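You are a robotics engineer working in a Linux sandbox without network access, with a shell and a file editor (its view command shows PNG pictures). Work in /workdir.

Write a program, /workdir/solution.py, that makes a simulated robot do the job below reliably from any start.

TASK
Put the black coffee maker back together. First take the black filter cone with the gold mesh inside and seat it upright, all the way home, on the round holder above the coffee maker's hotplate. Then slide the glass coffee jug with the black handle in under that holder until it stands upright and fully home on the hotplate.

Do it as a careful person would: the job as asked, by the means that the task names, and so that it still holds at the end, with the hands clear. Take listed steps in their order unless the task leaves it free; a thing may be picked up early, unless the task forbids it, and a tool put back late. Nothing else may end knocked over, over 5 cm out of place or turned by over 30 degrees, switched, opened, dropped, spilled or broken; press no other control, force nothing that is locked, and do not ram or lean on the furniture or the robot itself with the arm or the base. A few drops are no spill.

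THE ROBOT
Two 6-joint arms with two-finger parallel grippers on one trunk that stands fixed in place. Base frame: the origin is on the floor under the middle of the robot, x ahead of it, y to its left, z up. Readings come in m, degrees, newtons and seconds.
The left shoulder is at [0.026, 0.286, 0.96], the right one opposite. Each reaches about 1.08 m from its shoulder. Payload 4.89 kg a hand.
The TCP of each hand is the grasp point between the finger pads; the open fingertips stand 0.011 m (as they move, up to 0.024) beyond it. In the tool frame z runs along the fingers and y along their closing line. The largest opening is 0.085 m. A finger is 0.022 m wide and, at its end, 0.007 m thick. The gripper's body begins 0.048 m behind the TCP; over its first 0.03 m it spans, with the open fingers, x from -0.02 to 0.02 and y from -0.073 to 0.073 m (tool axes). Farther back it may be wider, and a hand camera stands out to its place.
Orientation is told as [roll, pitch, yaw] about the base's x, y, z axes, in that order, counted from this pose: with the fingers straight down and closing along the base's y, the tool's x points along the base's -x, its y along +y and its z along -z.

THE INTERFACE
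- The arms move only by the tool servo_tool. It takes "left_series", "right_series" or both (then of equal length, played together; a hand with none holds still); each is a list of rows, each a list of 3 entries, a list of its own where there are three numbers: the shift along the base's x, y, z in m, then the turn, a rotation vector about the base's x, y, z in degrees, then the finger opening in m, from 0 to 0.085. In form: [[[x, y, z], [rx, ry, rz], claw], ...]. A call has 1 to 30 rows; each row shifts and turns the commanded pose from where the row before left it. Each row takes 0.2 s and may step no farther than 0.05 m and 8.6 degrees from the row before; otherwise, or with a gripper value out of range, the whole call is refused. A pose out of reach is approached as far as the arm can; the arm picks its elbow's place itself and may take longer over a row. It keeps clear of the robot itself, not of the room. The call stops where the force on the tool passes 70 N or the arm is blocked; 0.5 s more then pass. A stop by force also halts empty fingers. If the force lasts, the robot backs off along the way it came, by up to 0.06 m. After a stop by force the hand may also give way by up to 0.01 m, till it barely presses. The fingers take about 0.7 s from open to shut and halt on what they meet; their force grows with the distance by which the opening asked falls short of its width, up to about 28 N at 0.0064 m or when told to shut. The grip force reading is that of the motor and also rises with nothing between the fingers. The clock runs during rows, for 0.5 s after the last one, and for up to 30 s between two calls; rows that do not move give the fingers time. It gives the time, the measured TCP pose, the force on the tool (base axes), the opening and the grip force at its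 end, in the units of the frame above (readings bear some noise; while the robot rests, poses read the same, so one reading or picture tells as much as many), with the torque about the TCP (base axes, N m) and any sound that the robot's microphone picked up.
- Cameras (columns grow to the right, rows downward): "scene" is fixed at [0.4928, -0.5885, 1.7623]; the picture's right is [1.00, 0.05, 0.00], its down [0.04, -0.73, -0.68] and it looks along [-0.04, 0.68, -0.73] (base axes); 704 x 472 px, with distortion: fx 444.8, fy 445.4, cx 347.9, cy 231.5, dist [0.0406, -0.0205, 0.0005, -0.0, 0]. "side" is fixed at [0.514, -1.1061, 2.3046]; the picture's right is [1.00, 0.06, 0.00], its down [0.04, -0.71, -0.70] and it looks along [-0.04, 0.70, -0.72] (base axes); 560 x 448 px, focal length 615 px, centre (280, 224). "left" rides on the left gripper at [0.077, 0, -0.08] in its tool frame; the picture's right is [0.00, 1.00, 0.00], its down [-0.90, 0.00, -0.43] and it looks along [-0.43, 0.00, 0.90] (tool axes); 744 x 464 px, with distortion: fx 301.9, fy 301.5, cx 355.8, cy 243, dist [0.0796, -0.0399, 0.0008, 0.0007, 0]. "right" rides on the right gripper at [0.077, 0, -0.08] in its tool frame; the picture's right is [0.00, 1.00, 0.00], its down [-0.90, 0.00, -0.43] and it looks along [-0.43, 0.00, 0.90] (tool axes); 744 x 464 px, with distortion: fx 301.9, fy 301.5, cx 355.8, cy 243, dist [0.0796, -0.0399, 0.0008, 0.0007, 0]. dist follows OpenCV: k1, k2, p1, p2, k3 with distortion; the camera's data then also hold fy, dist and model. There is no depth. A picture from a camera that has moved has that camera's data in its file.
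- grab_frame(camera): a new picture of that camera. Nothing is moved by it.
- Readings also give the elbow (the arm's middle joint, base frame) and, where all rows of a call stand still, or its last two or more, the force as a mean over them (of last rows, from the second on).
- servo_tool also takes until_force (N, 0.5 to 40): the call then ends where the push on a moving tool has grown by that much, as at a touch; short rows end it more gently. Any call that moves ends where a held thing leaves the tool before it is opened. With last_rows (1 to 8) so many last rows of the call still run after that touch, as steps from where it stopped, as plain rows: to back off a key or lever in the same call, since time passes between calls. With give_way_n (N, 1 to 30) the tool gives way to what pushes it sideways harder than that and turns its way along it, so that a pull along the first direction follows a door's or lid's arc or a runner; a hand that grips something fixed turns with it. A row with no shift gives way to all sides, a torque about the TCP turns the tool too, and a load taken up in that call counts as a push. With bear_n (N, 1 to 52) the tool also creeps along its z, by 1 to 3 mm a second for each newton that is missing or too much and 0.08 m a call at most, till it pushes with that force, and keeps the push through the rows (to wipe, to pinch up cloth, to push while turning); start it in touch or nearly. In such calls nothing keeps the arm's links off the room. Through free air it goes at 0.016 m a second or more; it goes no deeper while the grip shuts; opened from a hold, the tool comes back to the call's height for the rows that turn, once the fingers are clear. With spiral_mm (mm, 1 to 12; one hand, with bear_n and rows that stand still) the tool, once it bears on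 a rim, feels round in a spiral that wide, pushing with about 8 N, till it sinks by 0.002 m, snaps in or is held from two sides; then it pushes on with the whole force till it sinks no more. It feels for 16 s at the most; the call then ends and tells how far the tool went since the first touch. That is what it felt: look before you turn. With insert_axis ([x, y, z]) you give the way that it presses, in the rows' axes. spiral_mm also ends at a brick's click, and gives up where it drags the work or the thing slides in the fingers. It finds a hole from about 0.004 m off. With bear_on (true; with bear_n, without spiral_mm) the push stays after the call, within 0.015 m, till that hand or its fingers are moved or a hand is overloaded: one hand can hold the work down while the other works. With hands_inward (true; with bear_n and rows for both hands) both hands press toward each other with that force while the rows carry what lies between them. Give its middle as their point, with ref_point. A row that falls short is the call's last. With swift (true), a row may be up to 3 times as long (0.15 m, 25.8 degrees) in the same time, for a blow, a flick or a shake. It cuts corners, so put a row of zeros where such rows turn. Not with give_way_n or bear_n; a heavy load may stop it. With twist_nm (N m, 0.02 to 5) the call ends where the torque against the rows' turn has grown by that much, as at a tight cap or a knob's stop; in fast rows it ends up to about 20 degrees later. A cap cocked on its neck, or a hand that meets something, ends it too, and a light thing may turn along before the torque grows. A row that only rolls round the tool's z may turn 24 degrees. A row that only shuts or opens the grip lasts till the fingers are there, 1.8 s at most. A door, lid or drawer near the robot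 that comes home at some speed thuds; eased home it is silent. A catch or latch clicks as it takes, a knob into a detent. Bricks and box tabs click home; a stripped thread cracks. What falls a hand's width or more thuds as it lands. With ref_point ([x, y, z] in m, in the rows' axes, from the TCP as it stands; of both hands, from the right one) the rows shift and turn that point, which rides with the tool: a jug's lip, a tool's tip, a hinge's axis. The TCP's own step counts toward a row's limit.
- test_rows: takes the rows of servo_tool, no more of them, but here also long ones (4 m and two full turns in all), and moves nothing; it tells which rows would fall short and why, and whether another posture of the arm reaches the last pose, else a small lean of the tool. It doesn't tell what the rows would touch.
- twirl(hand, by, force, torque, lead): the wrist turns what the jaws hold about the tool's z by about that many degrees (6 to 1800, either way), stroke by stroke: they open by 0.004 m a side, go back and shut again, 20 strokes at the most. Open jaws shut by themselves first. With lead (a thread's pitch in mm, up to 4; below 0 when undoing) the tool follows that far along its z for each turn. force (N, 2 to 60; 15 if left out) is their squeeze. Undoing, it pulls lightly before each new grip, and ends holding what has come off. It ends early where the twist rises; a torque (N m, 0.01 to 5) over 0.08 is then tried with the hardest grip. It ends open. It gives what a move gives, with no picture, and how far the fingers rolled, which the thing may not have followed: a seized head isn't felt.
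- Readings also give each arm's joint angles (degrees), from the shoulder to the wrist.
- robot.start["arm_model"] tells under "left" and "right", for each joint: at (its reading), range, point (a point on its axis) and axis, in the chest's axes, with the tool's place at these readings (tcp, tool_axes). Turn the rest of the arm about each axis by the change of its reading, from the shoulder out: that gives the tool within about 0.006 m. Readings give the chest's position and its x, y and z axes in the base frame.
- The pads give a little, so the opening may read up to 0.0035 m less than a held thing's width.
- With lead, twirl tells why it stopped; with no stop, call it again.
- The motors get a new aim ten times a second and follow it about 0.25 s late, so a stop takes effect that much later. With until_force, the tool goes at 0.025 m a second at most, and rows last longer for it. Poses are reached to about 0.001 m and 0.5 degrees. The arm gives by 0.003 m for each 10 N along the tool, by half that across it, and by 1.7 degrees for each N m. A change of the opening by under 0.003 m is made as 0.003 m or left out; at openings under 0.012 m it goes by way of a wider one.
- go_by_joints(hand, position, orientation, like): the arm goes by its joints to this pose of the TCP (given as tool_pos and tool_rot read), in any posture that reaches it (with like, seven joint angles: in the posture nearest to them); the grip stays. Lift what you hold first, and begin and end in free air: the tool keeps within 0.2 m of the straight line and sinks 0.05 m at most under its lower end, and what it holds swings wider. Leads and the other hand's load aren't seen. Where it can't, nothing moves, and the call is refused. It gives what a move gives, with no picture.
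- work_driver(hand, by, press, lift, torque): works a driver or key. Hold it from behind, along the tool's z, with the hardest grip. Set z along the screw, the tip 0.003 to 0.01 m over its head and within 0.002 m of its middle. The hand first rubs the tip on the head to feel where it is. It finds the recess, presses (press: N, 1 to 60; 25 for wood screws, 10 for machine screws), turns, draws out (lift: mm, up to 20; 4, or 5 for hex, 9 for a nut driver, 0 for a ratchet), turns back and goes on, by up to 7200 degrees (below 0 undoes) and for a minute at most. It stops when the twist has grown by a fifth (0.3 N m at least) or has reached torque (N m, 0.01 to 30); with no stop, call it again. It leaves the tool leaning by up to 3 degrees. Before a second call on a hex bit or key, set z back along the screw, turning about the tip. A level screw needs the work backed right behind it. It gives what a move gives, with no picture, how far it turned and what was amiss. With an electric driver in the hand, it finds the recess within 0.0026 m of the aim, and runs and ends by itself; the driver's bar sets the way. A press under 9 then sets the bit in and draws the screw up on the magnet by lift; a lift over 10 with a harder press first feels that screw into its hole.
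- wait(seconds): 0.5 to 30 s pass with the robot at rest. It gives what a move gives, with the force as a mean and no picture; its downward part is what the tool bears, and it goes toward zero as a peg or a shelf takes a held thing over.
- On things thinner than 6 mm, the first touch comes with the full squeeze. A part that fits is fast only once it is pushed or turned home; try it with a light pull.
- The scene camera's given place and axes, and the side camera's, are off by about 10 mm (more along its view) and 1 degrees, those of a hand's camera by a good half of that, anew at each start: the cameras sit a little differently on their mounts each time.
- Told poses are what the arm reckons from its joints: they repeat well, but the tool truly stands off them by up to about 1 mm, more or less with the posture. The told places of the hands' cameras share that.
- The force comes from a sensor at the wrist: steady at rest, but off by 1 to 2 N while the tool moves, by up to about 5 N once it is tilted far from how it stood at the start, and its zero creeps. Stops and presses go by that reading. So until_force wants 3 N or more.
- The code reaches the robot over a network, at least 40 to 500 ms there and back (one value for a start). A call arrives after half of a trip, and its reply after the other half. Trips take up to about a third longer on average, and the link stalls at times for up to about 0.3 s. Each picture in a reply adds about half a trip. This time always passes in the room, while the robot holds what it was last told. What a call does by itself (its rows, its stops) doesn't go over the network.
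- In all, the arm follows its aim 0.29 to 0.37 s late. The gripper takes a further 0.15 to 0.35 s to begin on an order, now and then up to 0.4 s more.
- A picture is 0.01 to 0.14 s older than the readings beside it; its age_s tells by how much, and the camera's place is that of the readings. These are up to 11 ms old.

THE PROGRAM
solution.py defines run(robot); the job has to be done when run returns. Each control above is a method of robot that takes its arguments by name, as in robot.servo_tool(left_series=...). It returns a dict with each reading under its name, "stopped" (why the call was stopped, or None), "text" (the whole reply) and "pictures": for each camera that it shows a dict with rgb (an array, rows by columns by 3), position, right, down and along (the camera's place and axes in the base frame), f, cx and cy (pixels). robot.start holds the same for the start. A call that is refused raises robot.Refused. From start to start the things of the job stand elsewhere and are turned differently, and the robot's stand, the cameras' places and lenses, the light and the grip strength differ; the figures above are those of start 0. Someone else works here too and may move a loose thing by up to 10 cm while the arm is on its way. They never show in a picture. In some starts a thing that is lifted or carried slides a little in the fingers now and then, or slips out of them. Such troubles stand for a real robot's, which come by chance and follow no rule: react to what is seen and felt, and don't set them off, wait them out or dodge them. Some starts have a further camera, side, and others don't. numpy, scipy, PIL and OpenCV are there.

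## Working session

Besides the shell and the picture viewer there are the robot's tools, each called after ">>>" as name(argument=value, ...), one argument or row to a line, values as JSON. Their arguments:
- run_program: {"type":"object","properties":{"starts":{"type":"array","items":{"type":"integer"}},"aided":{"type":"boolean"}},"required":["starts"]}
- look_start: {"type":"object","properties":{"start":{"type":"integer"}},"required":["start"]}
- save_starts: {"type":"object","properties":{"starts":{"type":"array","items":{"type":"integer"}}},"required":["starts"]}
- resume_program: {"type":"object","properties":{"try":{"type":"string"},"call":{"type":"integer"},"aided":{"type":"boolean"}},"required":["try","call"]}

Start 0 reads:
clock: 0.0
left_tool_pos: [0.3234, 0.214, 1.3627]
left_tool_rot: [0.0, 0.0, 0.0]
left_force: [0.0, 0.0, 0.0]
left_moment: [0.0, 0.0, 0.0]
left_opening: 0.0852
left_gripper_force: 0.1
left_joint angles: [14.4, -14.8, 0.0, 68.1, 53.4, 90.0, 14.5]
left_elbow: [-0.0469, 0.44, 1.3709]
right_tool_pos: [0.3655, -0.1288, 1.2879]
right_tool_rot: [0.0, -0.1, 0.2]
right_force: [0.0, 0.0, 0.0]
right_moment: [0.0, 0.0, 0.0]
right_opening: 0.0852
right_gripper_force: 0.1
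right_joint angles: [25.2, -8.4, 0.0, 76.0, 67.6, 90.1, 25.0]
right_elbow: [0.001, -0.44, 1.38]
chest position: [-0.0002, 0.0002, 0.96]
chest axes: [[1.0, -0.0002, 0.0], [0.0002, 1.0, 0.0], [0.0, 0.0, 1.0]]
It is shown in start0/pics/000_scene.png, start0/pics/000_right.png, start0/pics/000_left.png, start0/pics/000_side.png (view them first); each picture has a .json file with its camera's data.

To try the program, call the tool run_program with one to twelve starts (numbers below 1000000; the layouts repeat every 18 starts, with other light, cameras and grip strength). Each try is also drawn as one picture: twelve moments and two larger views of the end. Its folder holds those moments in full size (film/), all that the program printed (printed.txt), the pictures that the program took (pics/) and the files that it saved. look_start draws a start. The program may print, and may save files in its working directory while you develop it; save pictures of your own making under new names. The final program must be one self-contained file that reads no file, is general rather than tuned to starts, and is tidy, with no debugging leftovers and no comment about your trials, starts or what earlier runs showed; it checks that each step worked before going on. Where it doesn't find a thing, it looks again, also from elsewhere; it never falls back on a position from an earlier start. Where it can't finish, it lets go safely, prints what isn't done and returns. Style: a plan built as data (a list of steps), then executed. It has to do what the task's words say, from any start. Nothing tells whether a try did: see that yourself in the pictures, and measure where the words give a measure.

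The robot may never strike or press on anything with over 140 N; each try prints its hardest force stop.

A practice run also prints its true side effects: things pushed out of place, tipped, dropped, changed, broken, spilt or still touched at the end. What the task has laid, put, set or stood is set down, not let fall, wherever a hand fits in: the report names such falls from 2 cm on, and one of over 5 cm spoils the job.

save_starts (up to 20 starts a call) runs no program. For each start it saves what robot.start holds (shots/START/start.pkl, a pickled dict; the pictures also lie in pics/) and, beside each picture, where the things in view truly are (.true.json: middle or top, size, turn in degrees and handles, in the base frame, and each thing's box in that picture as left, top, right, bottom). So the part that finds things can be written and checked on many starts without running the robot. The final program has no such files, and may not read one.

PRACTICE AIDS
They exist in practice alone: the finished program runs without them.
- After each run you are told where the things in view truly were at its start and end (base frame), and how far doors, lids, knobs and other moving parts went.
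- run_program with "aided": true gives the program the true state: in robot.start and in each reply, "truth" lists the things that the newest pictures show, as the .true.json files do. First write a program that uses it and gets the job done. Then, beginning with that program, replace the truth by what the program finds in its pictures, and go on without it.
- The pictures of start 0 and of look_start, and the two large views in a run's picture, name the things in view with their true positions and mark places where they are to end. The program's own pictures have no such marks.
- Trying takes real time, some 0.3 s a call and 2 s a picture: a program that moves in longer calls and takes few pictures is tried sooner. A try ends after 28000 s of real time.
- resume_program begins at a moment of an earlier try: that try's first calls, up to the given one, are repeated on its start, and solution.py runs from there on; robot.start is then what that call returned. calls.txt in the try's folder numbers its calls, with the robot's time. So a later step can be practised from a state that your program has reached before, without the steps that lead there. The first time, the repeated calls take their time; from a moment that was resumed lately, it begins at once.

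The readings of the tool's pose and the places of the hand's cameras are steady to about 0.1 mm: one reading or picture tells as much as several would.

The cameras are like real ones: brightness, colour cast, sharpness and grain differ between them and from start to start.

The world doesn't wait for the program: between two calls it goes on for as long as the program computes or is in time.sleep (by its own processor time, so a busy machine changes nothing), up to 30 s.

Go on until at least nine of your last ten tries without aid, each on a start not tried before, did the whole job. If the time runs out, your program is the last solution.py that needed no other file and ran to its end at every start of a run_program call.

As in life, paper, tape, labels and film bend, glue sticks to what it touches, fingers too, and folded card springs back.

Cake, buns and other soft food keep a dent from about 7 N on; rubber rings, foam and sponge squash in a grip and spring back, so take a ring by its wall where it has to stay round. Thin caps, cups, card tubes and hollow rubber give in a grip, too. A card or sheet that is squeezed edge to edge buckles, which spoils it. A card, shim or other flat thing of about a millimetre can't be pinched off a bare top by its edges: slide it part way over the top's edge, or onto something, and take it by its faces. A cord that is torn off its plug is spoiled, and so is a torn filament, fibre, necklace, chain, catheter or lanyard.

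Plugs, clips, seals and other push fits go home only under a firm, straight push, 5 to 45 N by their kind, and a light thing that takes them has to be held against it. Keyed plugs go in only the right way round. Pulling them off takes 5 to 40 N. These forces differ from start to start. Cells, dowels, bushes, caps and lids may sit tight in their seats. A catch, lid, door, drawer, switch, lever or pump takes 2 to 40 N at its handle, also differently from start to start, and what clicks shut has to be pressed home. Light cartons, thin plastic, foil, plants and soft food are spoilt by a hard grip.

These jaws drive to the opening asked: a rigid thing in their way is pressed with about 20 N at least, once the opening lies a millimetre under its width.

```bash
cd /workdir; ls -laR . | head -50; cat start0/pics/*.json; nproc; free -g; python3 -c "import cv2, numpy, scipy; print(cv2.__version__, numpy.__version__, scipy.__version__)"
```

```text
.:
total 16
drwxr-xr-x  4 agent agent 4096 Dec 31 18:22 .
drwxr-xr-x 22 root  root  4096 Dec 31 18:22 ..
drwxr-xr-x  2 agent agent 4096 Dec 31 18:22 pics
drwxr-xr-x  3 agent agent 4096 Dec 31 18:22 start0

./pics:
total 8
drwxr-xr-x 2 agent agent 4096 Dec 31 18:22 .
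drwxr-xr-x 4 agent agent 4096 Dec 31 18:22 ..

./start0:
total 12
drwxr-xr-x 3 agent agent 4096 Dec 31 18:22 .
drwxr-xr-x 4 agent agent 4096 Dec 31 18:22 ..
drwxr-xr-x 2 agent agent 4096 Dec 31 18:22 pics

./start0/pics:
total 1744
drwxr-xr-x 2 agent agent   4096 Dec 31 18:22 .
drwxr-xr-x 3 agent agent   4096 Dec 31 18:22 ..
-rw-r--r-- 1 agent agent    273 Jan  1  1970 000_left.json
-rw-r--r-- 1 agent agent 526477 Jan  1  1970 000_left.png
-rw-r--r-- 1 agent agent    269 Jan  1  1970 000_right.json
-rw-r--r-- 1 agent agent 454890 Jan  1  1970 000_right.png
-rw-r--r-- 1 agent agent    272 Jan  1  1970 000_scene.json
-rw-r--r-- 1 agent agent 417497 Jan  1  1970 000_scene.png
-rw-r--r-- 1 agent agent    197 Jan  1  1970 000_side.json
-rw-r--r-- 1 agent agent 354440 Jan  1  1970 000_side.png
{"position": [0.2471, 0.2135, 1.4428], "right": [-0.0022, 1.0, 0.0013], "down": [0.9029, 0.0015, 0.4299], "along": [0.4299, 0.0022, -0.9029], "f": 301.9, "cx": 355.8, "cy": 243.0, "fy": 301.5, "dist": [0.0796, -0.0399, 0.0008, 0.0007, 0], "model": "radial", "age_s": 0.074}{"position": [0.289, -0.128, 1.3684], "right": [-0.0044, 1.0, 0.0], "down": [0.9027, 0.0039, 0.4303], "along": [0.4303, 0.0019, -0.9027], "f": 301.9, "cx": 355.8, "cy": 243.0, "fy": 301.5, "dist": [0.0796, -0.0399, 0.0008, 0.0007, 0], "model": "radial", "age_s": 0.083}{"position": [0.4928, -0.5885, 1.7623], "right": [0.9985, 0.0546, 0.0], "down": [0.0398, -0.728, -0.6845], "along": [-0.0374, 0.6834, -0.729], "f": 444.8, "cx": 347.9, "cy": 231.5, "fy": 445.4, "dist": [0.0406, -0.0205, 0.0005, -0.0, 0], "model": "radial", "age_s": 0.067}{"position": [0.514, -1.1061, 2.3046], "right": [0.9982, 0.0606, 0.0], "down": [0.0433, -0.7139, -0.6989], "along": [-0.0424, 0.6976, -0.7152], "f": 615.4, "cx": 280.0, "cy": 224.0, "age_s":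 0.065}2
               total        used        free      shared  buff/cache   available
Mem:               3           0           3           0           0           3
Swap:              0           0           0
4.12.0 2.3.5 1.16.1
```

View /workdir/start0/pics/000_scene.png

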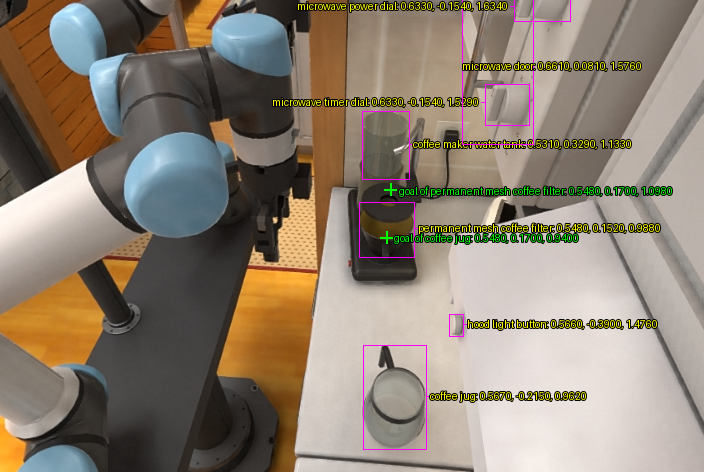

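View /workdir/start0/pics/000_right.png

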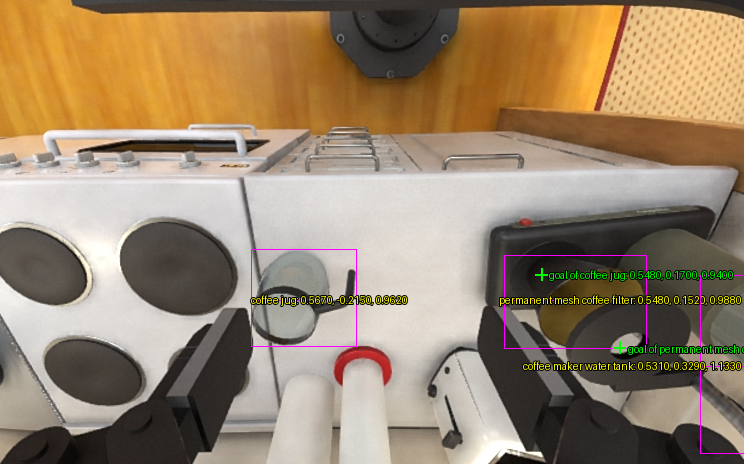

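View /workdir/start0/pics/000_left.png

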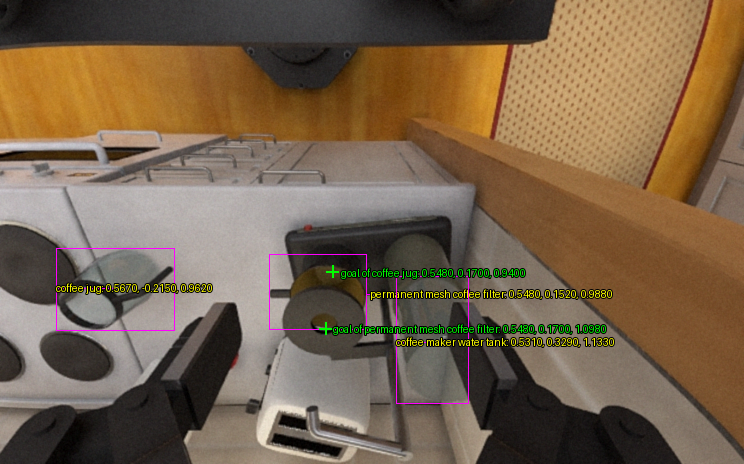

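View /workdir/start0/pics/000_side.png

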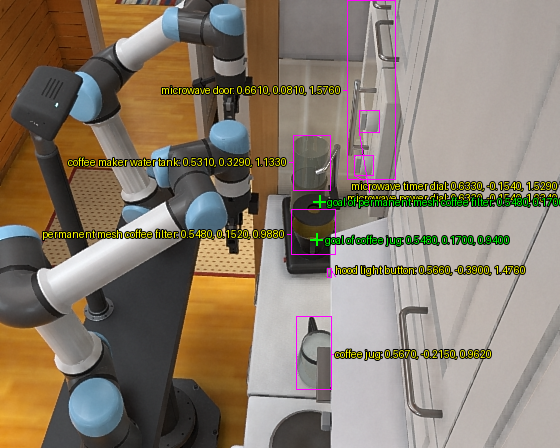

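>>> save_starts(
  starts=[0,1,2,3,4,5,6,7,8,9,10,11,12,13,14,15,16,17],
)

```text
shots/0: start.pkl, pics/000_scene.true.json, pics/000_right.true.json, pics/000_left.true.json, pics/000_side.true.json
shots/1: start.pkl, pics/000_scene.true.json, pics/000_right.true.json, pics/000_left.true.json, pics/000_side.true.json
shots/2: start.pkl, pics/000_scene.true.json, pics/000_right.true.json, pics/000_left.true.json, pics/000_side.true.json
shots/3: start.pkl, pics/000_scene.true.json, pics/000_right.true.json, pics/000_left.true.json, pics/000_side.true.json
shots/4: start.pkl, pics/000_scene.true.json, pics/000_right.true.json, pics/000_left.true.json, pics/000_side.true.json
shots/5: start.pkl, pics/000_scene.true.json, pics/000_right.true.json, pics/000_left.true.json, pics/000_side.true.json
shots/6: start.pkl, pics/000_scene.true.json, pics/000_right.true.json, pics/000_left.true.json, pics/000_side.true.json
shots/7: start.pkl, pics/000_scene.true.json, pics/000_right.true.json, pics/000_left.true.json, pics/000_side.true.json
shots/8: start.pkl, pics/000_scene.true.json, pics/000_right.true.json, pics/000_left.true.json
shots/9: start.pkl, pics/000_scene.true.json, pics/000_right.true.json, pics/000_left.true.json, pics/000_side.true.json
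shots/10: start.pkl, pics/000_scene.true.json, pics/000_right.true.json, pics/000_left.true.json, pics/000_side.true.json
shots/11: start.pkl, pics/000_scene.true.json, pics/000_right.true.json, pics/000_left.true.json
shots/12: start.pkl, pics/000_scene.true.json, pics/000_right.true.json, pics/000_left.true.json, pics/000_side.true.json
shots/13: start.pkl, pics/000_scene.true.json, pics/000_right.true.json, pics/000_left.true.json
shots/14: start.pkl, pics/000_scene.true.json, pics/000_right.true.json, pics/000_left.true.json, pics/000_side.true.json
shots/15: start.pkl, pics/000_scene.true.json, pics/000_right.true.json, pics/000_left.true.json, pics/000_side.true.json
shots/16: start.pkl, pics/000_scene.true.json, pics/000_right.true.json, pics/000_left.true.json
shots/17: start.pkl, pics/000_scene.true.json, pics/000_right.true.json, pics/000_left.true.json
```

```bash
cd /workdir; ls -R shots | head -40
```

```text
shots:
0
1
10
11
12
13
14
15
16
17
2
3
4
5
6
7
8
9

shots/0:
pics
start.pkl

shots/0/pics:
000_left.json
000_left.png
000_left.true.json
000_right.json
000_right.png
000_right.true.json
000_scene.json
000_scene.png
000_scene.true.json
000_side.json
000_side.png
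000_side.true.json

shots/1:
pics
```

```bash
cd /workdir; cat shots/0/pics/000_left.true.json; echo; python3 -c "
import pickle
s=pickle.load(open('shots/0/start.pkl','rb'))
for k,v in s.items():
    if k=='pictures':
        for c,p in v.items(): print(c,{a:(b if a!='rgb' else b.shape) for a,b in p.items()})
    else: print(k,v)
"
```

```text
{"time_s": 0.0, "things": [{"name": "permanent mesh coffee filter", "centre": [0.548, 0.152, 0.988], "size": [0.164, 0.122, 0.096], "yaw": -90.0, "tilt": 0, "foot_top_z": [0.94, 1.036], "box": [269, 254, 366, 329]}, {"name": "coffee maker filter seat", "top": [0.548, 0.17, 1.098], "size": [0.11, 0.11], "yaw": -84.0}, {"name": "coffee jug", "centre": [0.567, -0.215, 0.962], "size": [0.163, 0.11, 0.125], "yaw": 104.0, "tilt": 0, "foot_top_z": [0.9, 1.025], "box": [56, 248, 174, 330]}, {"name": "coffee maker hotplate", "top": [0.548, 0.17, 0.94], "size": [0.12, 0.12], "yaw": -84.0}, {"name": "coffee maker water tank", "centre": [0.531, 0.329, 1.133], "size": [0.108, 0.103, 0.125], "yaw": -84.0, "tilt": 0, "foot_top_z": [1.07, 1.195], "box": [396, 276, 468, 403]}, {"name": "microwave timer dial", "centre": [0.633, -0.154, 1.529], "handles": [[0.633, -0.154, 1.529]], "moves": "turns", "axis": [1.0, 0.0, 0.0], "pivot": [0.647, -0.154, 1.529], "now": 0.0, "shut_open": [0.0, 300.0]}, {"name": "hood light button", "centre": [0.566, -0.39, 1.476], "handles": [[0.563, -0.39, 1.476]], "moves": "slides", "axis": [1.0, 0.0, 0.0], "now": -0.0, "shut_open": [0.0, 0.003]}, {"name": "microwave door", "centre": [0.661, 0.081, 1.576], "handles": [[0.609, -0.069, 1.576]], "moves": "turns", "axis": [0.0, 0.0, -1.0], "pivot": [0.647, 0.258, 1.57], "now": 0.0, "shut_open": [0.0, 100.0]}, {"name": "microwave power dial", "centre": [0.633, -0.154, 1.634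], "handles": [[0.633, -0.154, 1.634]], "moves": "turns", "axis": [1.0, 0.0, 0.0], "pivot": [0.647, -0.154, 1.634], "now": 180.0, "shut_open": [0.0, 180.0]}]}
stopped None
text clock: 0.0
left_tool_pos: [0.3234, 0.214, 1.3627]
left_tool_rot: [0.0, 0.0, 0.0]
left_force: [0.0, 0.0, 0.0]
left_moment: [0.0, 0.0, 0.0]
left_opening: 0.0852
left_gripper_force: 0.1
left_joint angles: [14.4, -14.8, 0.0, 68.1, 53.4, 90.0, 14.5]
left_elbow: [-0.0469, 0.44, 1.3709]
right_tool_pos: [0.3655, -0.1288, 1.2879]
right_tool_rot: [0.0, -0.1, 0.2]
right_force: [0.0, 0.0, 0.0]
right_moment: [0.0, 0.0, 0.0]
right_opening: 0.0852
right_gripper_force: 0.1
right_joint angles: [25.2, -8.4, 0.0, 76.0, 67.6, 90.1, 25.0]
right_elbow: [0.001, -0.44, 1.38]
chest position: [-0.0002, 0.0002, 0.96]
chest axes: [[1.0, -0.0002, 0.0], [0.0002, 1.0, 0.0], [0.0, 0.0, 1.0]]
clock 0.0
left_tool_pos [0.3234, 0.214, 1.3627]
left_tool_rot [0.0, 0.0, 0.0]
left_force [0.0, 0.0, 0.0]
left_moment [0.0, 0.0, 0.0]
left_opening 0.0852
left_gripper_force 0.1
left_joint angles [14.4, -14.8, 0.0, 68.1, 53.4, 90.0, 14.5]
left_elbow [-0.0469, 0.44, 1.3709]
right_tool_pos [0.3655, -0.1288, 1.2879]
right_tool_rot [0.0, -0.1, 0.2]
right_force [0.0, 0.0, 0.0]
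right_moment [0.0, 0.0, 0.0]
right_opening 0.0852
right_gripper_force 0.1
right_joint angles [25.2, -8.4, 0.0, 76.0, 67.6, 90.1, 25.0]
right_elbow [0.001, -0.44, 1.38]
chest position [-0.0002, 0.0002, 0.96]
chest axes [[1.0, -0.0002, 0.0], [0.0002, 1.0, 0.0], [0.0, 0.0, 1.0]]
scene {'position': array([ 0.4928, -0.5885,  1.7623]), 'right': array([0.9985, 0.0546, 0.    ]), 'down': array([ 0.0398, -0.728 , -0.6845]), 'along': array([-0.0374,  0.6834, -0.729 ]), 'f': 444.8, 'cx': 347.9, 'cy': 231.5, 'fy': 445.4, 'dist': array([ 0.0406, -0.0205,  0.0005, -0.    ,  0.    ]), 'model': 'radial', 'age_s': 0.067, 'rgb': (472, 704, 3)}
right {'position': array([ 0.289 , -0.128 ,  1.3684]), 'right': array([-0.0044,  1.    ,  0.    ]), 'down': array([0.9027, 0.0039, 0.4303]), 'along': array([ 0.4303,  0.0019, -0.9027]), 'f': 301.9, 'cx': 355.8, 'cy': 243.0, 'fy': 301.5, 'dist': array([ 0.0796, -0.0399,  0.0008,  0.0007,  0.    ]), 'model': 'radial', 'age_s': 0.083, 'rgb': (464, 744, 3)}
left {'position': array([0.2471, 0.2135, 1.4428]), 'right': array([-0.0022,  1.    ,  0.0013]), 'down': array([0.9029, 0.0015, 0.4299]), 'along': array([ 0.4299,  0.0022, -0.9029]), 'f': 301.9, 'cx': 355.8, 'cy': 243.0, 'fy': 301.5, 'dist': array([ 0.0796, -0.0399,  0.0008,  0.0007,  0.    ]), 'model': 'radial', 'age_s': 0.074, 'rgb': (464, 744, 3)}
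side {'position': array([ 0.514 , -1.1061,  2.3046]), 'right': array([0.9982, 0.0606, 0.    ]), 'down': array([ 0.0433, -0.7139, -0.6989]), 'along': array([-0.0424,  0.6976, -0.7152]), 'f': 615.4, 'cx': 280.0, 'cy': 224.0, 'age_s': 0.065, 'rgb': (448, 560, 3)}
arm_model {'left': {'at': [14.4, -14.76, 0.0, 68.13, 53.37, 90.02, 14.45], 'range': [[-170.0, 170.0], [-95.0, 112.0], [0.0, 0.0], [2.0, 164.0], [-66.0, 273.0], [-170.0, 170.0], [-175.0, 175.0]], 'point': [[0.06, 0.42, 0.0], [0.0257, 0.2863, 0.0], [0.0257, 0.2863, 0.0], [-0.0466, 0.4401, 0.411], [0.2581, 0.3619, 0.6448], [0.2266, 0.2389, 0.6448], [0.3234, 0.2141, 0.5448]], 'axis': [[0.0, 0.0, -1.0], [0.2487, 0.9686, 0.0], [0.0, 0.0, 0.0], [0.2487, 0.9686, 0.0], [-0.2487, -0.9686, 0.0], [0.9686, -0.2487, -0.0001], [0.0, -0.0004, 1.0]], 'slides': [False, False, False, False, False, False, False], 'tcp': [0.3234, 0.2141, 0.4028], 'tool_axes': [[-1.0, -0.0009, 0.0], [-0.0009, 1.0, 0.0004], [0.0, 0.0004, -1.0]]}, 'right': {'at': [25.18, -8.37, 0.0, 75.98, 67.64, 90.06, 25.0], 'range': [[-170.0, 170.0], [-95.0, 112.0], [0.0, 0.0], [2.0, 164.0], [-66.0, 273.0], [-170.0, 170.0], [-175.0, 175.0]], 'point': [[0.06, -0.42, 0.0], [0.0013, -0.2951, 0.0], [0.0013, -0.2951, 0.0], [0.001, -0.44, 0.4205], [0.329, -0.2858, 0.5698], [0.275, -0.1709, 0.5698], [0.3655, -0.1284, 0.4699]], 'axis': [[0.0, 0.0, 1.0], [-0.4255, 0.905, 0.0], [0.0, 0.0, 0.0], [-0.4255, 0.905, 0.0], [0.4255, -0.905, 0.0], [-0.905, -0.4255, -0.0006], [0.0009, -0.0007, -1.0]], 'slides': [False, False, False, False, False, False, False], 'tcp': [0.3657, -0.1285, 0.3278], 'tool_axes': [[-1.0, -0.0031, -0.0009], [-0.0031, 1.0, -0.0007], [0.0009, -0.0007, -1.0]]}}
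```

```bash
cd /workdir; python3 -c "
import json,glob,pickle
for i in range(18):
    d={}
    for f in glob.glob(f'shots/{i}/pics/*.true.json'):
        t=json.load(open(f))
        t=t if isinstance(t,list) else t.get('things',t)
        for o in t: d[o['name']]=o
    s=pickle.load(open(f'shots/{i}/start.pkl','rb'))
    print(i,s['left_tool_pos'],s['right_tool_pos'],s['chest position'])
    for n,o in d.items():
        if 'coffee' in n: print('   ',{k:v for k,v in o.items() if k!='box'})
    print('    others',[n for n in d if 'coffee' not in n])
"
```

```text
0 [0.3234, 0.214, 1.3627] [0.3655, -0.1288, 1.2879] [-0.0002, 0.0002, 0.96]
    {'name': 'permanent mesh coffee filter', 'centre': [0.548, 0.152, 0.988], 'size': [0.164, 0.122, 0.096], 'yaw': -90.0, 'tilt': 0, 'foot_top_z': [0.94, 1.036]}
    {'name': 'coffee maker filter seat', 'top': [0.548, 0.17, 1.098], 'size': [0.11, 0.11], 'yaw': -84.0}
    {'name': 'coffee jug', 'centre': [0.567, -0.215, 0.962], 'size': [0.163, 0.11, 0.125], 'yaw': 104.0, 'tilt': 0, 'foot_top_z': [0.9, 1.025]}
    {'name': 'coffee maker hotplate', 'top': [0.548, 0.17, 0.94], 'size': [0.12, 0.12], 'yaw': -84.0}
    {'name': 'coffee maker water tank', 'centre': [0.531, 0.329, 1.133], 'size': [0.108, 0.103, 0.125], 'yaw': -84.0, 'tilt': 0, 'foot_top_z': [1.07, 1.195]}
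    others ['microwave timer dial', 'hood light button', 'microwave door', 'microwave power dial']
1 [0.3426, 0.1827, 1.287] [0.3835, -0.0573, 1.2873] [-0.0, 0.0001, 0.9599]
    {'name': 'permanent mesh coffee filter', 'centre': [0.598, 0.152, 0.988], 'size': [0.164, 0.122, 0.096], 'yaw': -90.0, 'tilt': 0, 'foot_top_z': [0.94, 1.036]}
    {'name': 'coffee maker filter seat', 'top': [0.598, 0.17, 1.098], 'size': [0.11, 0.11], 'yaw': -84.0}
    {'name': 'coffee jug', 'centre': [0.605, -0.039, 0.962], 'size': [0.163, 0.11, 0.125], 'yaw': 89.0, 'tilt': 0, 'foot_top_z': [0.9, 1.025]}
    {'name': 'coffee maker water tank', 'centre': [0.581, 0.33, 1.133], 'size': [0.108, 0.103, 0.125], 'yaw': -84.0, 'tilt': 0, 'foot_top_z': [1.07, 1.195]}
    {'name': 'coffee maker switch', 'centre': [0.518, 0.127, 0.921], 'handles': [[0.514, 0.126, 0.921]], 'moves': 'slides', 'axis': [0.99, 0.1, 0.0], 'now': -0.0, 'shut_open': [0.0, 0.003]}
    {'name': 'coffee maker', 'centre': [0.59, 0.245, 1.077], 'size': [0.32, 0.16, 0.354], 'yaw': -84.0, 'tilt': 0, 'foot_top_z': [0.9, 1.254]}
    others ['microwave timer dial', 'hood light button']
2 [0.3522, 0.3177, 1.3668] [0.3818, -0.0696, 1.3143] [-0.0001, -0.0001, 0.9602]
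    {'name': 'permanent mesh coffee filter', 'centre': [0.548, 0.202, 0.988], 'size': [0.164, 0.122, 0.096], 'yaw': -90.0, 'tilt': 0, 'foot_top_z': [0.94, 1.036]}
    {'name': 'coffee maker filter seat', 'top': [0.548, 0.22, 1.098], 'size': [0.11, 0.11], 'yaw': -84.0}
    {'name': 'coffee jug', 'centre': [0.632, -0.094, 0.962], 'size': [0.163, 0.11, 0.125], 'yaw': 99.0, 'tilt': 0, 'foot_top_z': [0.9, 1.025]}
    {'name': 'coffee maker hotplate', 'top': [0.548, 0.22, 0.94], 'size': [0.12, 0.12], 'yaw': -84.0}
    {'name': 'coffee maker water tank', 'centre': [0.531, 0.38, 1.133], 'size': [0.108, 0.103, 0.125], 'yaw': -84.0, 'tilt': 0, 'foot_top_z': [1.07, 1.195]}
    {'name': 'coffee maker', 'centre': [0.54, 0.295, 1.077], 'size': [0.32, 0.16, 0.354], 'yaw': -84.0, 'tilt': 0, 'foot_top_z': [0.9, 1.254]}
    others ['microwave timer dial', 'hood light button', 'microwave door']
3 [0.4183, 0.2237, 1.2879] [0.3642, -0.1355, 1.2877] [0.0001, -0.0, 0.9601]
    {'name': 'permanent mesh coffee filter', 'centre': [0.598, 0.152, 0.988], 'size': [0.164, 0.122, 0.096], 'yaw': -90.0, 'tilt': 0, 'foot_top_z': [0.94, 1.036]}
    {'name': 'coffee maker filter seat', 'top': [0.598, 0.17, 1.098], 'size': [0.11, 0.11], 'yaw': -84.0}
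    {'name': 'coffee jug', 'centre': [0.631, -0.167, 0.962], 'size': [0.163, 0.11, 0.125], 'yaw': 94.0, 'tilt': 0, 'foot_top_z': [0.9, 1.025]}
    {'name': 'coffee maker hotplate', 'top': [0.598, 0.17, 0.94], 'size': [0.12, 0.12], 'yaw': -84.0}
    {'name': 'coffee maker water tank', 'centre': [0.581, 0.329, 1.133], 'size': [0.108, 0.103, 0.125], 'yaw': -84.0, 'tilt': 0, 'foot_top_z': [1.07, 1.195]}
    {'name': 'coffee maker', 'centre': [0.59, 0.245, 1.077], 'size': [0.32, 0.16, 0.354], 'yaw': -84.0, 'tilt': 0, 'foot_top_z': [0.9, 1.254]}
    {'name': 'coffee maker switch', 'centre': [0.518, 0.127, 0.921], 'handles': [[0.515, 0.126, 0.921]], 'moves': 'slides', 'axis': [0.99, 0.1, 0.0], 'now': -0.0, 'shut_open': [0.0, 0.003]}
    {'name': 'coffee maker plug', 'centre': [0.76, 0.438, 1.1], 'size': [0.036, 0.04, 0.043], 'yaw': 0.0, 'tilt': 90, 'foot_top_z': [1.08, 1.12]}
    others ['microwave timer dial', 'hood light button', 'microwave door']
4 [0.3303, 0.2041, 1.3594] [0.3697, -0.1174, 1.2876] [-0.0, -0.0002, 0.96]
    {'name': 'permanent mesh coffee filter', 'centre': [0.648, 0.102, 0.988], 'size': [0.164, 0.122, 0.096], 'yaw': -90.0, 'tilt': 0, 'foot_top_z': [0.94, 1.036]}
    {'name': 'coffee maker filter seat', 'top': [0.648, 0.12, 1.098], 'size': [0.11, 0.11], 'yaw': -84.0}
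    {'name': 'coffee jug', 'centre': [0.656, -0.102, 0.962], 'size': [0.163, 0.11, 0.125], 'yaw': -75.0, 'tilt': 0, 'foot_top_z': [0.9, 1.025]}
    {'name': 'coffee maker water tank', 'centre': [0.631, 0.28, 1.133], 'size': [0.108, 0.103, 0.125], 'yaw': -84.0, 'tilt': 0, 'foot_top_z': [1.07, 1.195]}
    others ['microwave timer dial']
5 [0.3452, 0.177, 1.2881] [0.3566, -0.1527, 1.3206] [0.0001, 0.0002, 0.96]
    {'name': 'permanent mesh coffee filter', 'centre': [0.598, 0.102, 0.988], 'size': [0.164, 0.122, 0.096], 'yaw': -90.0, 'tilt': 0, 'foot_top_z': [0.94, 1.036]}
    {'name': 'coffee maker filter seat', 'top': [0.598, 0.12, 1.098], 'size': [0.11, 0.11], 'yaw': -84.0}
    {'name': 'coffee jug', 'centre': [0.559, -0.204, 0.962], 'size': [0.163, 0.11, 0.125], 'yaw': 114.0, 'tilt': 0, 'foot_top_z': [0.9, 1.025]}
    {'name': 'coffee maker water tank', 'centre': [0.581, 0.279, 1.133], 'size': [0.108, 0.103, 0.125], 'yaw': -84.0, 'tilt': 0, 'foot_top_z': [1.07, 1.195]}
    {'name': 'coffee maker', 'centre': [0.59, 0.195, 1.077], 'size': [0.32, 0.16, 0.354], 'yaw': -84.0, 'tilt': 0, 'foot_top_z': [0.9, 1.254]}
    {'name': 'coffee maker switch', 'centre': [0.518, 0.077, 0.921], 'handles': [[0.514, 0.076, 0.921]], 'moves': 'slides', 'axis': [0.99, 0.1, 0.0], 'now': -0.0, 'shut_open': [0.0, 0.003]}
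    others ['microwave timer dial', 'hood light button']
6 [0.3443, 0.3266, 1.2875] [0.3858, -0.0428, 1.3175] [-0.0002, -0.0, 0.9601]
    {'name': 'permanent mesh coffee filter', 'centre': [0.548, 0.202, 0.988], 'size': [0.164, 0.122, 0.096], 'yaw': -90.0, 'tilt': 0, 'foot_top_z': [0.94, 1.036]}
    {'name': 'coffee maker filter seat', 'top': [0.548, 0.22, 1.098], 'size': [0.11, 0.11], 'yaw': -84.0}
    {'name': 'coffee jug', 'centre': [0.556, -0.014, 0.962], 'size': [0.163, 0.11, 0.125], 'yaw': 84.0, 'tilt': 0, 'foot_top_z': [0.9, 1.025]}
    {'name': 'coffee maker water tank', 'centre': [0.531, 0.379, 1.133], 'size': [0.108, 0.103, 0.125], 'yaw': -84.0, 'tilt': 0, 'foot_top_z': [1.07, 1.195]}
    {'name': 'coffee maker', 'centre': [0.54, 0.295, 1.077], 'size': [0.32, 0.16, 0.354], 'yaw': -84.0, 'tilt': 0, 'foot_top_z': [0.9, 1.254]}
    {'name': 'coffee maker switch', 'centre': [0.468, 0.177, 0.921], 'handles': [[0.465, 0.176, 0.921]], 'moves': 'slides', 'axis': [0.99, 0.1, 0.0], 'now': -0.0, 'shut_open': [0.0, 0.003]}
    {'name': 'coffee maker plug', 'centre': [0.71, 0.488, 1.1], 'size': [0.036, 0.04, 0.043], 'yaw': 0.0, 'tilt': 90, 'foot_top_z': [1.08, 1.12]}
    others ['microwave timer dial', 'hood light button', 'microwave power dial', 'microwave door']
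7 [0.3434, 0.1797, 1.3552] [0.3814, -0.0705, 1.3391] [-0.0001, -0.0001, 0.96]
    {'name': 'permanent mesh coffee filter', 'centre': [0.598, 0.152, 0.988], 'size': [0.164, 0.122, 0.096], 'yaw': -90.0, 'tilt': 0, 'foot_top_z': [0.94, 1.036]}
    {'name': 'coffee maker filter seat', 'top': [0.598, 0.17, 1.098], 'size': [0.11, 0.11], 'yaw': -84.0}
    {'name': 'coffee jug', 'centre': [0.684, -0.217, 0.962], 'size': [0.163, 0.11, 0.125], 'yaw': -74.0, 'tilt': 0, 'foot_top_z': [0.9, 1.025]}
    {'name': 'coffee maker water tank', 'centre': [0.581, 0.329, 1.133], 'size': [0.108, 0.103, 0.125], 'yaw': -84.0, 'tilt': 0, 'foot_top_z': [1.07, 1.195]}
    others ['microwave timer dial', 'hood light button', 'microwave power dial', 'microwave door']
8 [0.4138, 0.2317, 1.2876] [0.3773, -0.0888, 1.2876] [-0.0001, -0.0, 0.9601]
    {'name': 'permanent mesh coffee filter', 'centre': [0.598, 0.152, 0.988], 'size': [0.164, 0.122, 0.096], 'yaw': -90.0, 'tilt': 0, 'foot_top_z': [0.94, 1.036]}
    {'name': 'coffee maker filter seat', 'top': [0.598, 0.17, 1.098], 'size': [0.11, 0.11], 'yaw': -84.0}
    {'name': 'coffee jug', 'centre': [0.574, -0.195, 0.962], 'size': [0.163, 0.11, 0.125], 'yaw': 81.0, 'tilt': 0, 'foot_top_z': [0.9, 1.025]}
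    {'name': 'coffee maker hotplate', 'top': [0.598, 0.17, 0.94], 'size': [0.12, 0.12], 'yaw': -84.0}
    {'name': 'coffee maker water tank', 'centre': [0.581, 0.33, 1.133], 'size': [0.108, 0.103, 0.125], 'yaw': -84.0, 'tilt': 0, 'foot_top_z': [1.07, 1.195]}
    {'name': 'coffee maker', 'centre': [0.59, 0.245, 1.077], 'size': [0.32, 0.16, 0.354], 'yaw': -84.0, 'tilt': 0, 'foot_top_z': [0.9, 1.254]}
    {'name': 'coffee maker switch', 'centre': [0.518, 0.127, 0.921], 'handles': [[0.514, 0.126, 0.921]], 'moves': 'slides', 'axis': [0.99, 0.1, 0.0], 'now': -0.0, 'shut_open': [0.0, 0.003]}
    {'name': 'coffee maker plug', 'centre': [0.76, 0.438, 1.1], 'size': [0.036, 0.04, 0.043], 'yaw': 0.0, 'tilt': 90, 'foot_top_z': [1.08, 1.12]}
    others ['microwave timer dial', 'hood light button', 'microwave door']
9 [0.4081, 0.2421, 1.2883] [0.3739, -0.1028, 1.3517] [0.0, 0.0001, 0.9601]
    {'name': 'permanent mesh coffee filter', 'centre': [0.598, 0.152, 0.988], 'size': [0.164, 0.122, 0.096], 'yaw': -90.0, 'tilt': 0, 'foot_top_z': [0.94, 1.036]}
    {'name': 'coffee maker filter seat', 'top': [0.598, 0.17, 1.098], 'size': [0.11, 0.11], 'yaw': -84.0}
    {'name': 'coffee jug', 'centre': [0.618, -0.056, 0.962], 'size': [0.163, 0.11, 0.125], 'yaw': -119.0, 'tilt': 0, 'foot_top_z': [0.9, 1.025]}
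    {'name': 'coffee maker hotplate', 'top': [0.598, 0.17, 0.94], 'size': [0.12, 0.12], 'yaw': -84.0}
    {'name': 'coffee maker water tank', 'centre': [0.581, 0.329, 1.133], 'size': [0.108, 0.103, 0.125], 'yaw': -84.0, 'tilt': 0, 'foot_top_z': [1.07, 1.195]}
    {'name': 'coffee maker', 'centre': [0.59, 0.245, 1.077], 'size': [0.32, 0.16, 0.354], 'yaw': -84.0, 'tilt': 0, 'foot_top_z': [0.9, 1.254]}
    {'name': 'coffee maker switch', 'centre': [0.518, 0.127, 0.921], 'handles': [[0.515, 0.126, 0.921]], 'moves': 'slides', 'axis': [0.99, 0.1, 0.0], 'now': -0.0, 'shut_open': [0.0, 0.003]}
    {'name': 'coffee maker plug', 'centre': [0.76, 0.438, 1.1], 'size': [0.036, 0.04, 0.043], 'yaw': 0.0, 'tilt': 90, 'foot_top_z': [1.08, 1.12]}
    others ['microwave timer dial', 'hood light button', 'microwave power dial', 'microwave door']
10 [0.3687, 0.2978, 1.3211] [0.3839, -0.0564, 1.3226] [-0.0001, -0.0001, 0.9601]
    {'name': 'permanent mesh coffee filter', 'centre': [0.648, 0.202, 0.988], 'size': [0.164, 0.122, 0.096], 'yaw': -90.0, 'tilt': 0, 'foot_top_z': [0.94, 1.036]}
    {'name': 'coffee maker filter seat', 'top': [0.648, 0.22, 1.098], 'size': [0.11, 0.11], 'yaw': -84.0}
    {'name': 'coffee jug', 'centre': [0.608, -0.024, 0.962], 'size': [0.163, 0.11, 0.125], 'yaw': -166.0, 'tilt': 0, 'foot_top_z': [0.9, 1.025]}
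    {'name': 'coffee maker hotplate', 'top': [0.648, 0.22, 0.94], 'size': [0.12, 0.12], 'yaw': -84.0}
    {'name': 'coffee maker water tank', 'centre': [0.631, 0.379, 1.133], 'size': [0.108, 0.103, 0.125], 'yaw': -84.0, 'tilt': 0, 'foot_top_z': [1.07, 1.195]}
    others ['microwave timer dial']
11 [0.3438, 0.1802, 1.288] [0.3584, -0.1482, 1.2879] [0.0001, -0.0, 0.9599]
    {'name': 'permanent mesh coffee filter', 'centre': [0.598, 0.102, 0.988], 'size': [0.164, 0.122, 0.096], 'yaw': -90.0, 'tilt': 0, 'foot_top_z': [0.94, 1.036]}
    {'name': 'coffee maker filter seat', 'top': [0.598, 0.12, 1.098], 'size': [0.11, 0.11], 'yaw': -84.0}
    {'name': 'coffee jug', 'centre': [0.534, -0.112, 0.962], 'size': [0.163, 0.11, 0.125], 'yaw': 171.0, 'tilt': 0, 'foot_top_z': [0.9, 1.025]}
    {'name': 'coffee maker water tank', 'centre': [0.581, 0.279, 1.133], 'size': [0.108, 0.103, 0.125], 'yaw': -84.0, 'tilt': 0, 'foot_top_z': [1.07, 1.195]}
    {'name': 'coffee maker', 'centre': [0.59, 0.195, 1.077], 'size': [0.32, 0.16, 0.354], 'yaw': -84.0, 'tilt': 0, 'foot_top_z': [0.9, 1.254]}
    {'name': 'coffee maker switch', 'centre': [0.518, 0.077, 0.921], 'handles': [[0.514, 0.076, 0.921]], 'moves': 'slides', 'axis': [0.99, 0.1, 0.0], 'now': -0.0, 'shut_open': [0.0, 0.003]}
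    others ['microwave timer dial']
12 [0.4056, 0.2458, 1.2876] [0.3824, -0.069, 1.288] [-0.0001, -0.0, 0.96]
    {'name': 'permanent mesh coffee filter', 'centre': [0.648, 0.152, 0.988], 'size': [0.164, 0.122, 0.096], 'yaw': -90.0, 'tilt': 0, 'foot_top_z': [0.94, 1.036]}
    {'name': 'coffee maker filter seat', 'top': [0.648, 0.17, 1.098], 'size': [0.11, 0.11], 'yaw': -84.0}
    {'name': 'coffee jug', 'centre': [0.569, -0.066, 0.962], 'size': [0.163, 0.11, 0.125], 'yaw': -159.0, 'tilt': 0, 'foot_top_z': [0.9, 1.025]}
    {'name': 'coffee maker water tank', 'centre': [0.631, 0.329, 1.133], 'size': [0.108, 0.103, 0.125], 'yaw': -84.0, 'tilt': 0, 'foot_top_z': [1.07, 1.195]}
    {'name': 'coffee maker', 'centre': [0.64, 0.245, 1.077], 'size': [0.32, 0.16, 0.354], 'yaw': -84.0, 'tilt': 0, 'foot_top_z': [0.9, 1.254]}
    {'name': 'coffee maker switch', 'centre': [0.568, 0.127, 0.921], 'handles': [[0.565, 0.126, 0.921]], 'moves': 'slides', 'axis': [0.99, 0.1, 0.0], 'now': -0.0, 'shut_open': [0.0, 0.003]}
    others ['microwave timer dial']
13 [0.3184, 0.2228, 1.3659] [0.3865, -0.0332, 1.2867] [-0.0, -0.0, 0.96]
    {'name': 'permanent mesh coffee filter', 'centre': [0.598, 0.202, 0.988], 'size': [0.164, 0.122, 0.096], 'yaw': -90.0, 'tilt': 0, 'foot_top_z': [0.94, 1.036]}
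    {'name': 'coffee maker filter seat', 'top': [0.598, 0.22, 1.098], 'size': [0.11, 0.11], 'yaw': -84.0}
    {'name': 'coffee jug', 'centre': [0.58, -0.147, 0.962], 'size': [0.163, 0.11, 0.125], 'yaw': -72.0, 'tilt': 0, 'foot_top_z': [0.9, 1.025]}
    {'name': 'coffee maker water tank', 'centre': [0.581, 0.379, 1.133], 'size': [0.108, 0.103, 0.125], 'yaw': -84.0, 'tilt': 0, 'foot_top_z': [1.07, 1.195]}
    {'name': 'coffee maker switch', 'centre': [0.518, 0.177, 0.921], 'handles': [[0.515, 0.176, 0.921]], 'moves': 'slides', 'axis': [0.99, 0.1, 0.0], 'now': -0.0, 'shut_open': [0.0, 0.003]}
    others ['microwave timer dial', 'hood light button']
14 [0.3584, 0.3107, 1.3247] [0.3851, -0.0483, 1.2877] [0.0001, 0.0002, 0.9599]
    {'name': 'permanent mesh coffee filter', 'centre': [0.548, 0.202, 0.988], 'size': [0.164, 0.122, 0.096], 'yaw': -90.0, 'tilt': 0, 'foot_top_z': [0.94, 1.036]}
    {'name': 'coffee maker filter seat', 'top': [0.548, 0.22, 1.098], 'size': [0.11, 0.11], 'yaw': -84.0}
    {'name': 'coffee jug', 'centre': [0.518, -0.081, 0.962], 'size': [0.163, 0.11, 0.125], 'yaw': 79.0, 'tilt': 0, 'foot_top_z': [0.9, 1.025]}
    {'name': 'coffee maker hotplate', 'top': [0.548, 0.22, 0.94], 'size': [0.12, 0.12], 'yaw': -84.0}
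    {'name': 'coffee maker water tank', 'centre': [0.531, 0.379, 1.133], 'size': [0.108, 0.103, 0.125], 'yaw': -84.0, 'tilt': 0, 'foot_top_z': [1.07, 1.195]}
    {'name': 'coffee maker', 'centre': [0.54, 0.295, 1.077], 'size': [0.32, 0.16, 0.354], 'yaw': -84.0, 'tilt': 0, 'foot_top_z': [0.9, 1.254]}
    {'name': 'coffee maker switch', 'centre': [0.468, 0.177, 0.921], 'handles': [[0.465, 0.176, 0.921]], 'moves': 'slides', 'axis': [0.99, 0.1, 0.0], 'now': -0.0, 'shut_open': [0.0, 0.003]}
    others ['microwave timer dial', 'hood light button', 'microwave door']
15 [0.3524, 0.1619, 1.2872] [0.3764, -0.0945, 1.2883] [0.0, -0.0001, 0.9598]
    {'name': 'permanent mesh coffee filter', 'centre': [0.598, 0.152, 0.988], 'size': [0.164, 0.122, 0.096], 'yaw': -90.0, 'tilt': 0, 'foot_top_z': [0.94, 1.036]}
    {'name': 'coffee maker filter seat', 'top': [0.598, 0.17, 1.098], 'size': [0.11, 0.11], 'yaw': -84.0}
    {'name': 'coffee jug', 'centre': [0.635, -0.222, 0.962], 'size': [0.163, 0.11, 0.125], 'yaw': -169.0, 'tilt': 0, 'foot_top_z': [0.9, 1.025]}
    {'name': 'coffee maker water tank', 'centre': [0.581, 0.329, 1.133], 'size': [0.108, 0.103, 0.125], 'yaw': -84.0, 'tilt': 0, 'foot_top_z': [1.07, 1.195]}
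    {'name': 'coffee maker switch', 'centre': [0.518, 0.127, 0.921], 'handles': [[0.515, 0.126, 0.921]], 'moves': 'slides', 'axis': [0.99, 0.1, 0.0], 'now': -0.0, 'shut_open': [0.0, 0.003]}
    {'name': 'coffee maker', 'centre': [0.59, 0.245, 1.077], 'size': [0.32, 0.16, 0.354], 'yaw': -84.0, 'tilt': 0, 'foot_top_z': [0.9, 1.254]}
    others ['microwave timer dial', 'hood light button']
16 [0.3841, 0.2778, 1.2876] [0.3731, -0.1064, 1.2876] [-0.0002, 0.0001, 0.96]
    {'name': 'permanent mesh coffee filter', 'centre': [0.648, 0.152, 0.988], 'size': [0.164, 0.122, 0.096], 'yaw': -90.0, 'tilt': 0, 'foot_top_z': [0.94, 1.036]}
    {'name': 'coffee maker filter seat', 'top': [0.648, 0.17, 1.098], 'size': [0.11, 0.11], 'yaw': -84.0}
    {'name': 'coffee jug', 'centre': [0.579, -0.067, 0.962], 'size': [0.163, 0.11, 0.125], 'yaw': 49.0, 'tilt': 0, 'foot_top_z': [0.9, 1.025]}
    {'name': 'coffee maker water tank', 'centre': [0.631, 0.329, 1.133], 'size': [0.108, 0.103, 0.125], 'yaw': -84.0, 'tilt': 0, 'foot_top_z': [1.07, 1.195]}
    {'name': 'coffee maker', 'centre': [0.64, 0.245, 1.077], 'size': [0.32, 0.16, 0.354], 'yaw': -84.0, 'tilt': 0, 'foot_top_z': [0.9, 1.254]}
    {'name': 'coffee maker switch', 'centre': [0.568, 0.127, 0.921], 'handles': [[0.565, 0.126, 0.921]], 'moves': 'slides', 'axis': [0.99, 0.1, 0.0], 'now': -0.0, 'shut_open': [0.0, 0.003]}
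    others ['microwave timer dial', 'hood light button']
17 [0.323, 0.2152, 1.3462] [0.3668, -0.1264, 1.325] [0.0001, 0.0001, 0.96]
    {'name': 'permanent mesh coffee filter', 'centre': [0.598, 0.152, 0.988], 'size': [0.164, 0.122, 0.096], 'yaw': -90.0, 'tilt': 0, 'foot_top_z': [0.94, 1.036]}
    {'name': 'coffee maker filter seat', 'top': [0.598, 0.17, 1.098], 'size': [0.11, 0.11], 'yaw': -84.0}
    {'name': 'coffee jug', 'centre': [0.514, -0.166, 0.962], 'size': [0.163, 0.11, 0.125], 'yaw': -122.0, 'tilt': 0, 'foot_top_z': [0.9, 1.025]}
    {'name': 'coffee maker water tank', 'centre': [0.581, 0.33, 1.133], 'size': [0.108, 0.103, 0.125], 'yaw': -84.0, 'tilt': 0, 'foot_top_z': [1.07, 1.195]}
    others ['microwave timer dial', 'hood light button', 'microwave power dial']
```

```bash
cd /workdir; mkdir -p dev; cat > dev/mont.py <<'E'
import cv2,numpy as np,sys
def mont(files,out,cols=3,scale=1.0,crop=None,labels=None):
    ims=[]
    for k,f in enumerate(files):
        im=cv2.imread(f) if isinstance(f,str) else f.copy()
        if crop: im=im[crop[1]:crop[3],crop[0]:crop[2]]
        im=cv2.resize(im,None,fx=scale,fy=scale,interpolation=cv2.INTER_CUBIC if scale>1 else cv2.INTER_AREA)
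        if labels: cv2.putText(im,str(labels[k]),(5,20),0,0.6,(0,0,255),2)
        ims.append(im)
    h=max(i.shape[0] for i in ims);w=max(i.shape[1] for i in ims)
    rows=(len(ims)+cols-1)//cols
    M=np.zeros((rows*h,cols*w,3),np.uint8)
    for k,i in enumerate(ims): M[k//cols*h:k//cols*h+i.shape[0],k%cols*w:k%cols*w+i.shape[1]]=i
    cv2.imwrite(out,M)
E
cd dev; python3 -c "
from mont import *
mont([f'../shots/{i}/pics/000_right.png' for i in range(9)],'m1.png',3,0.8,labels=range(9))
mont([f'../shots/{i}/pics/000_right.png' for i in range(9,18)],'m2.png',3,0.8,labels=range(9,18))
mont([f'../shots/{i}/pics/000_scene.png' for i in range(18)],'m3.png',6,0.8,crop=(230,0,600,472),labels=range(18))
"
```

```text
(no output)
```

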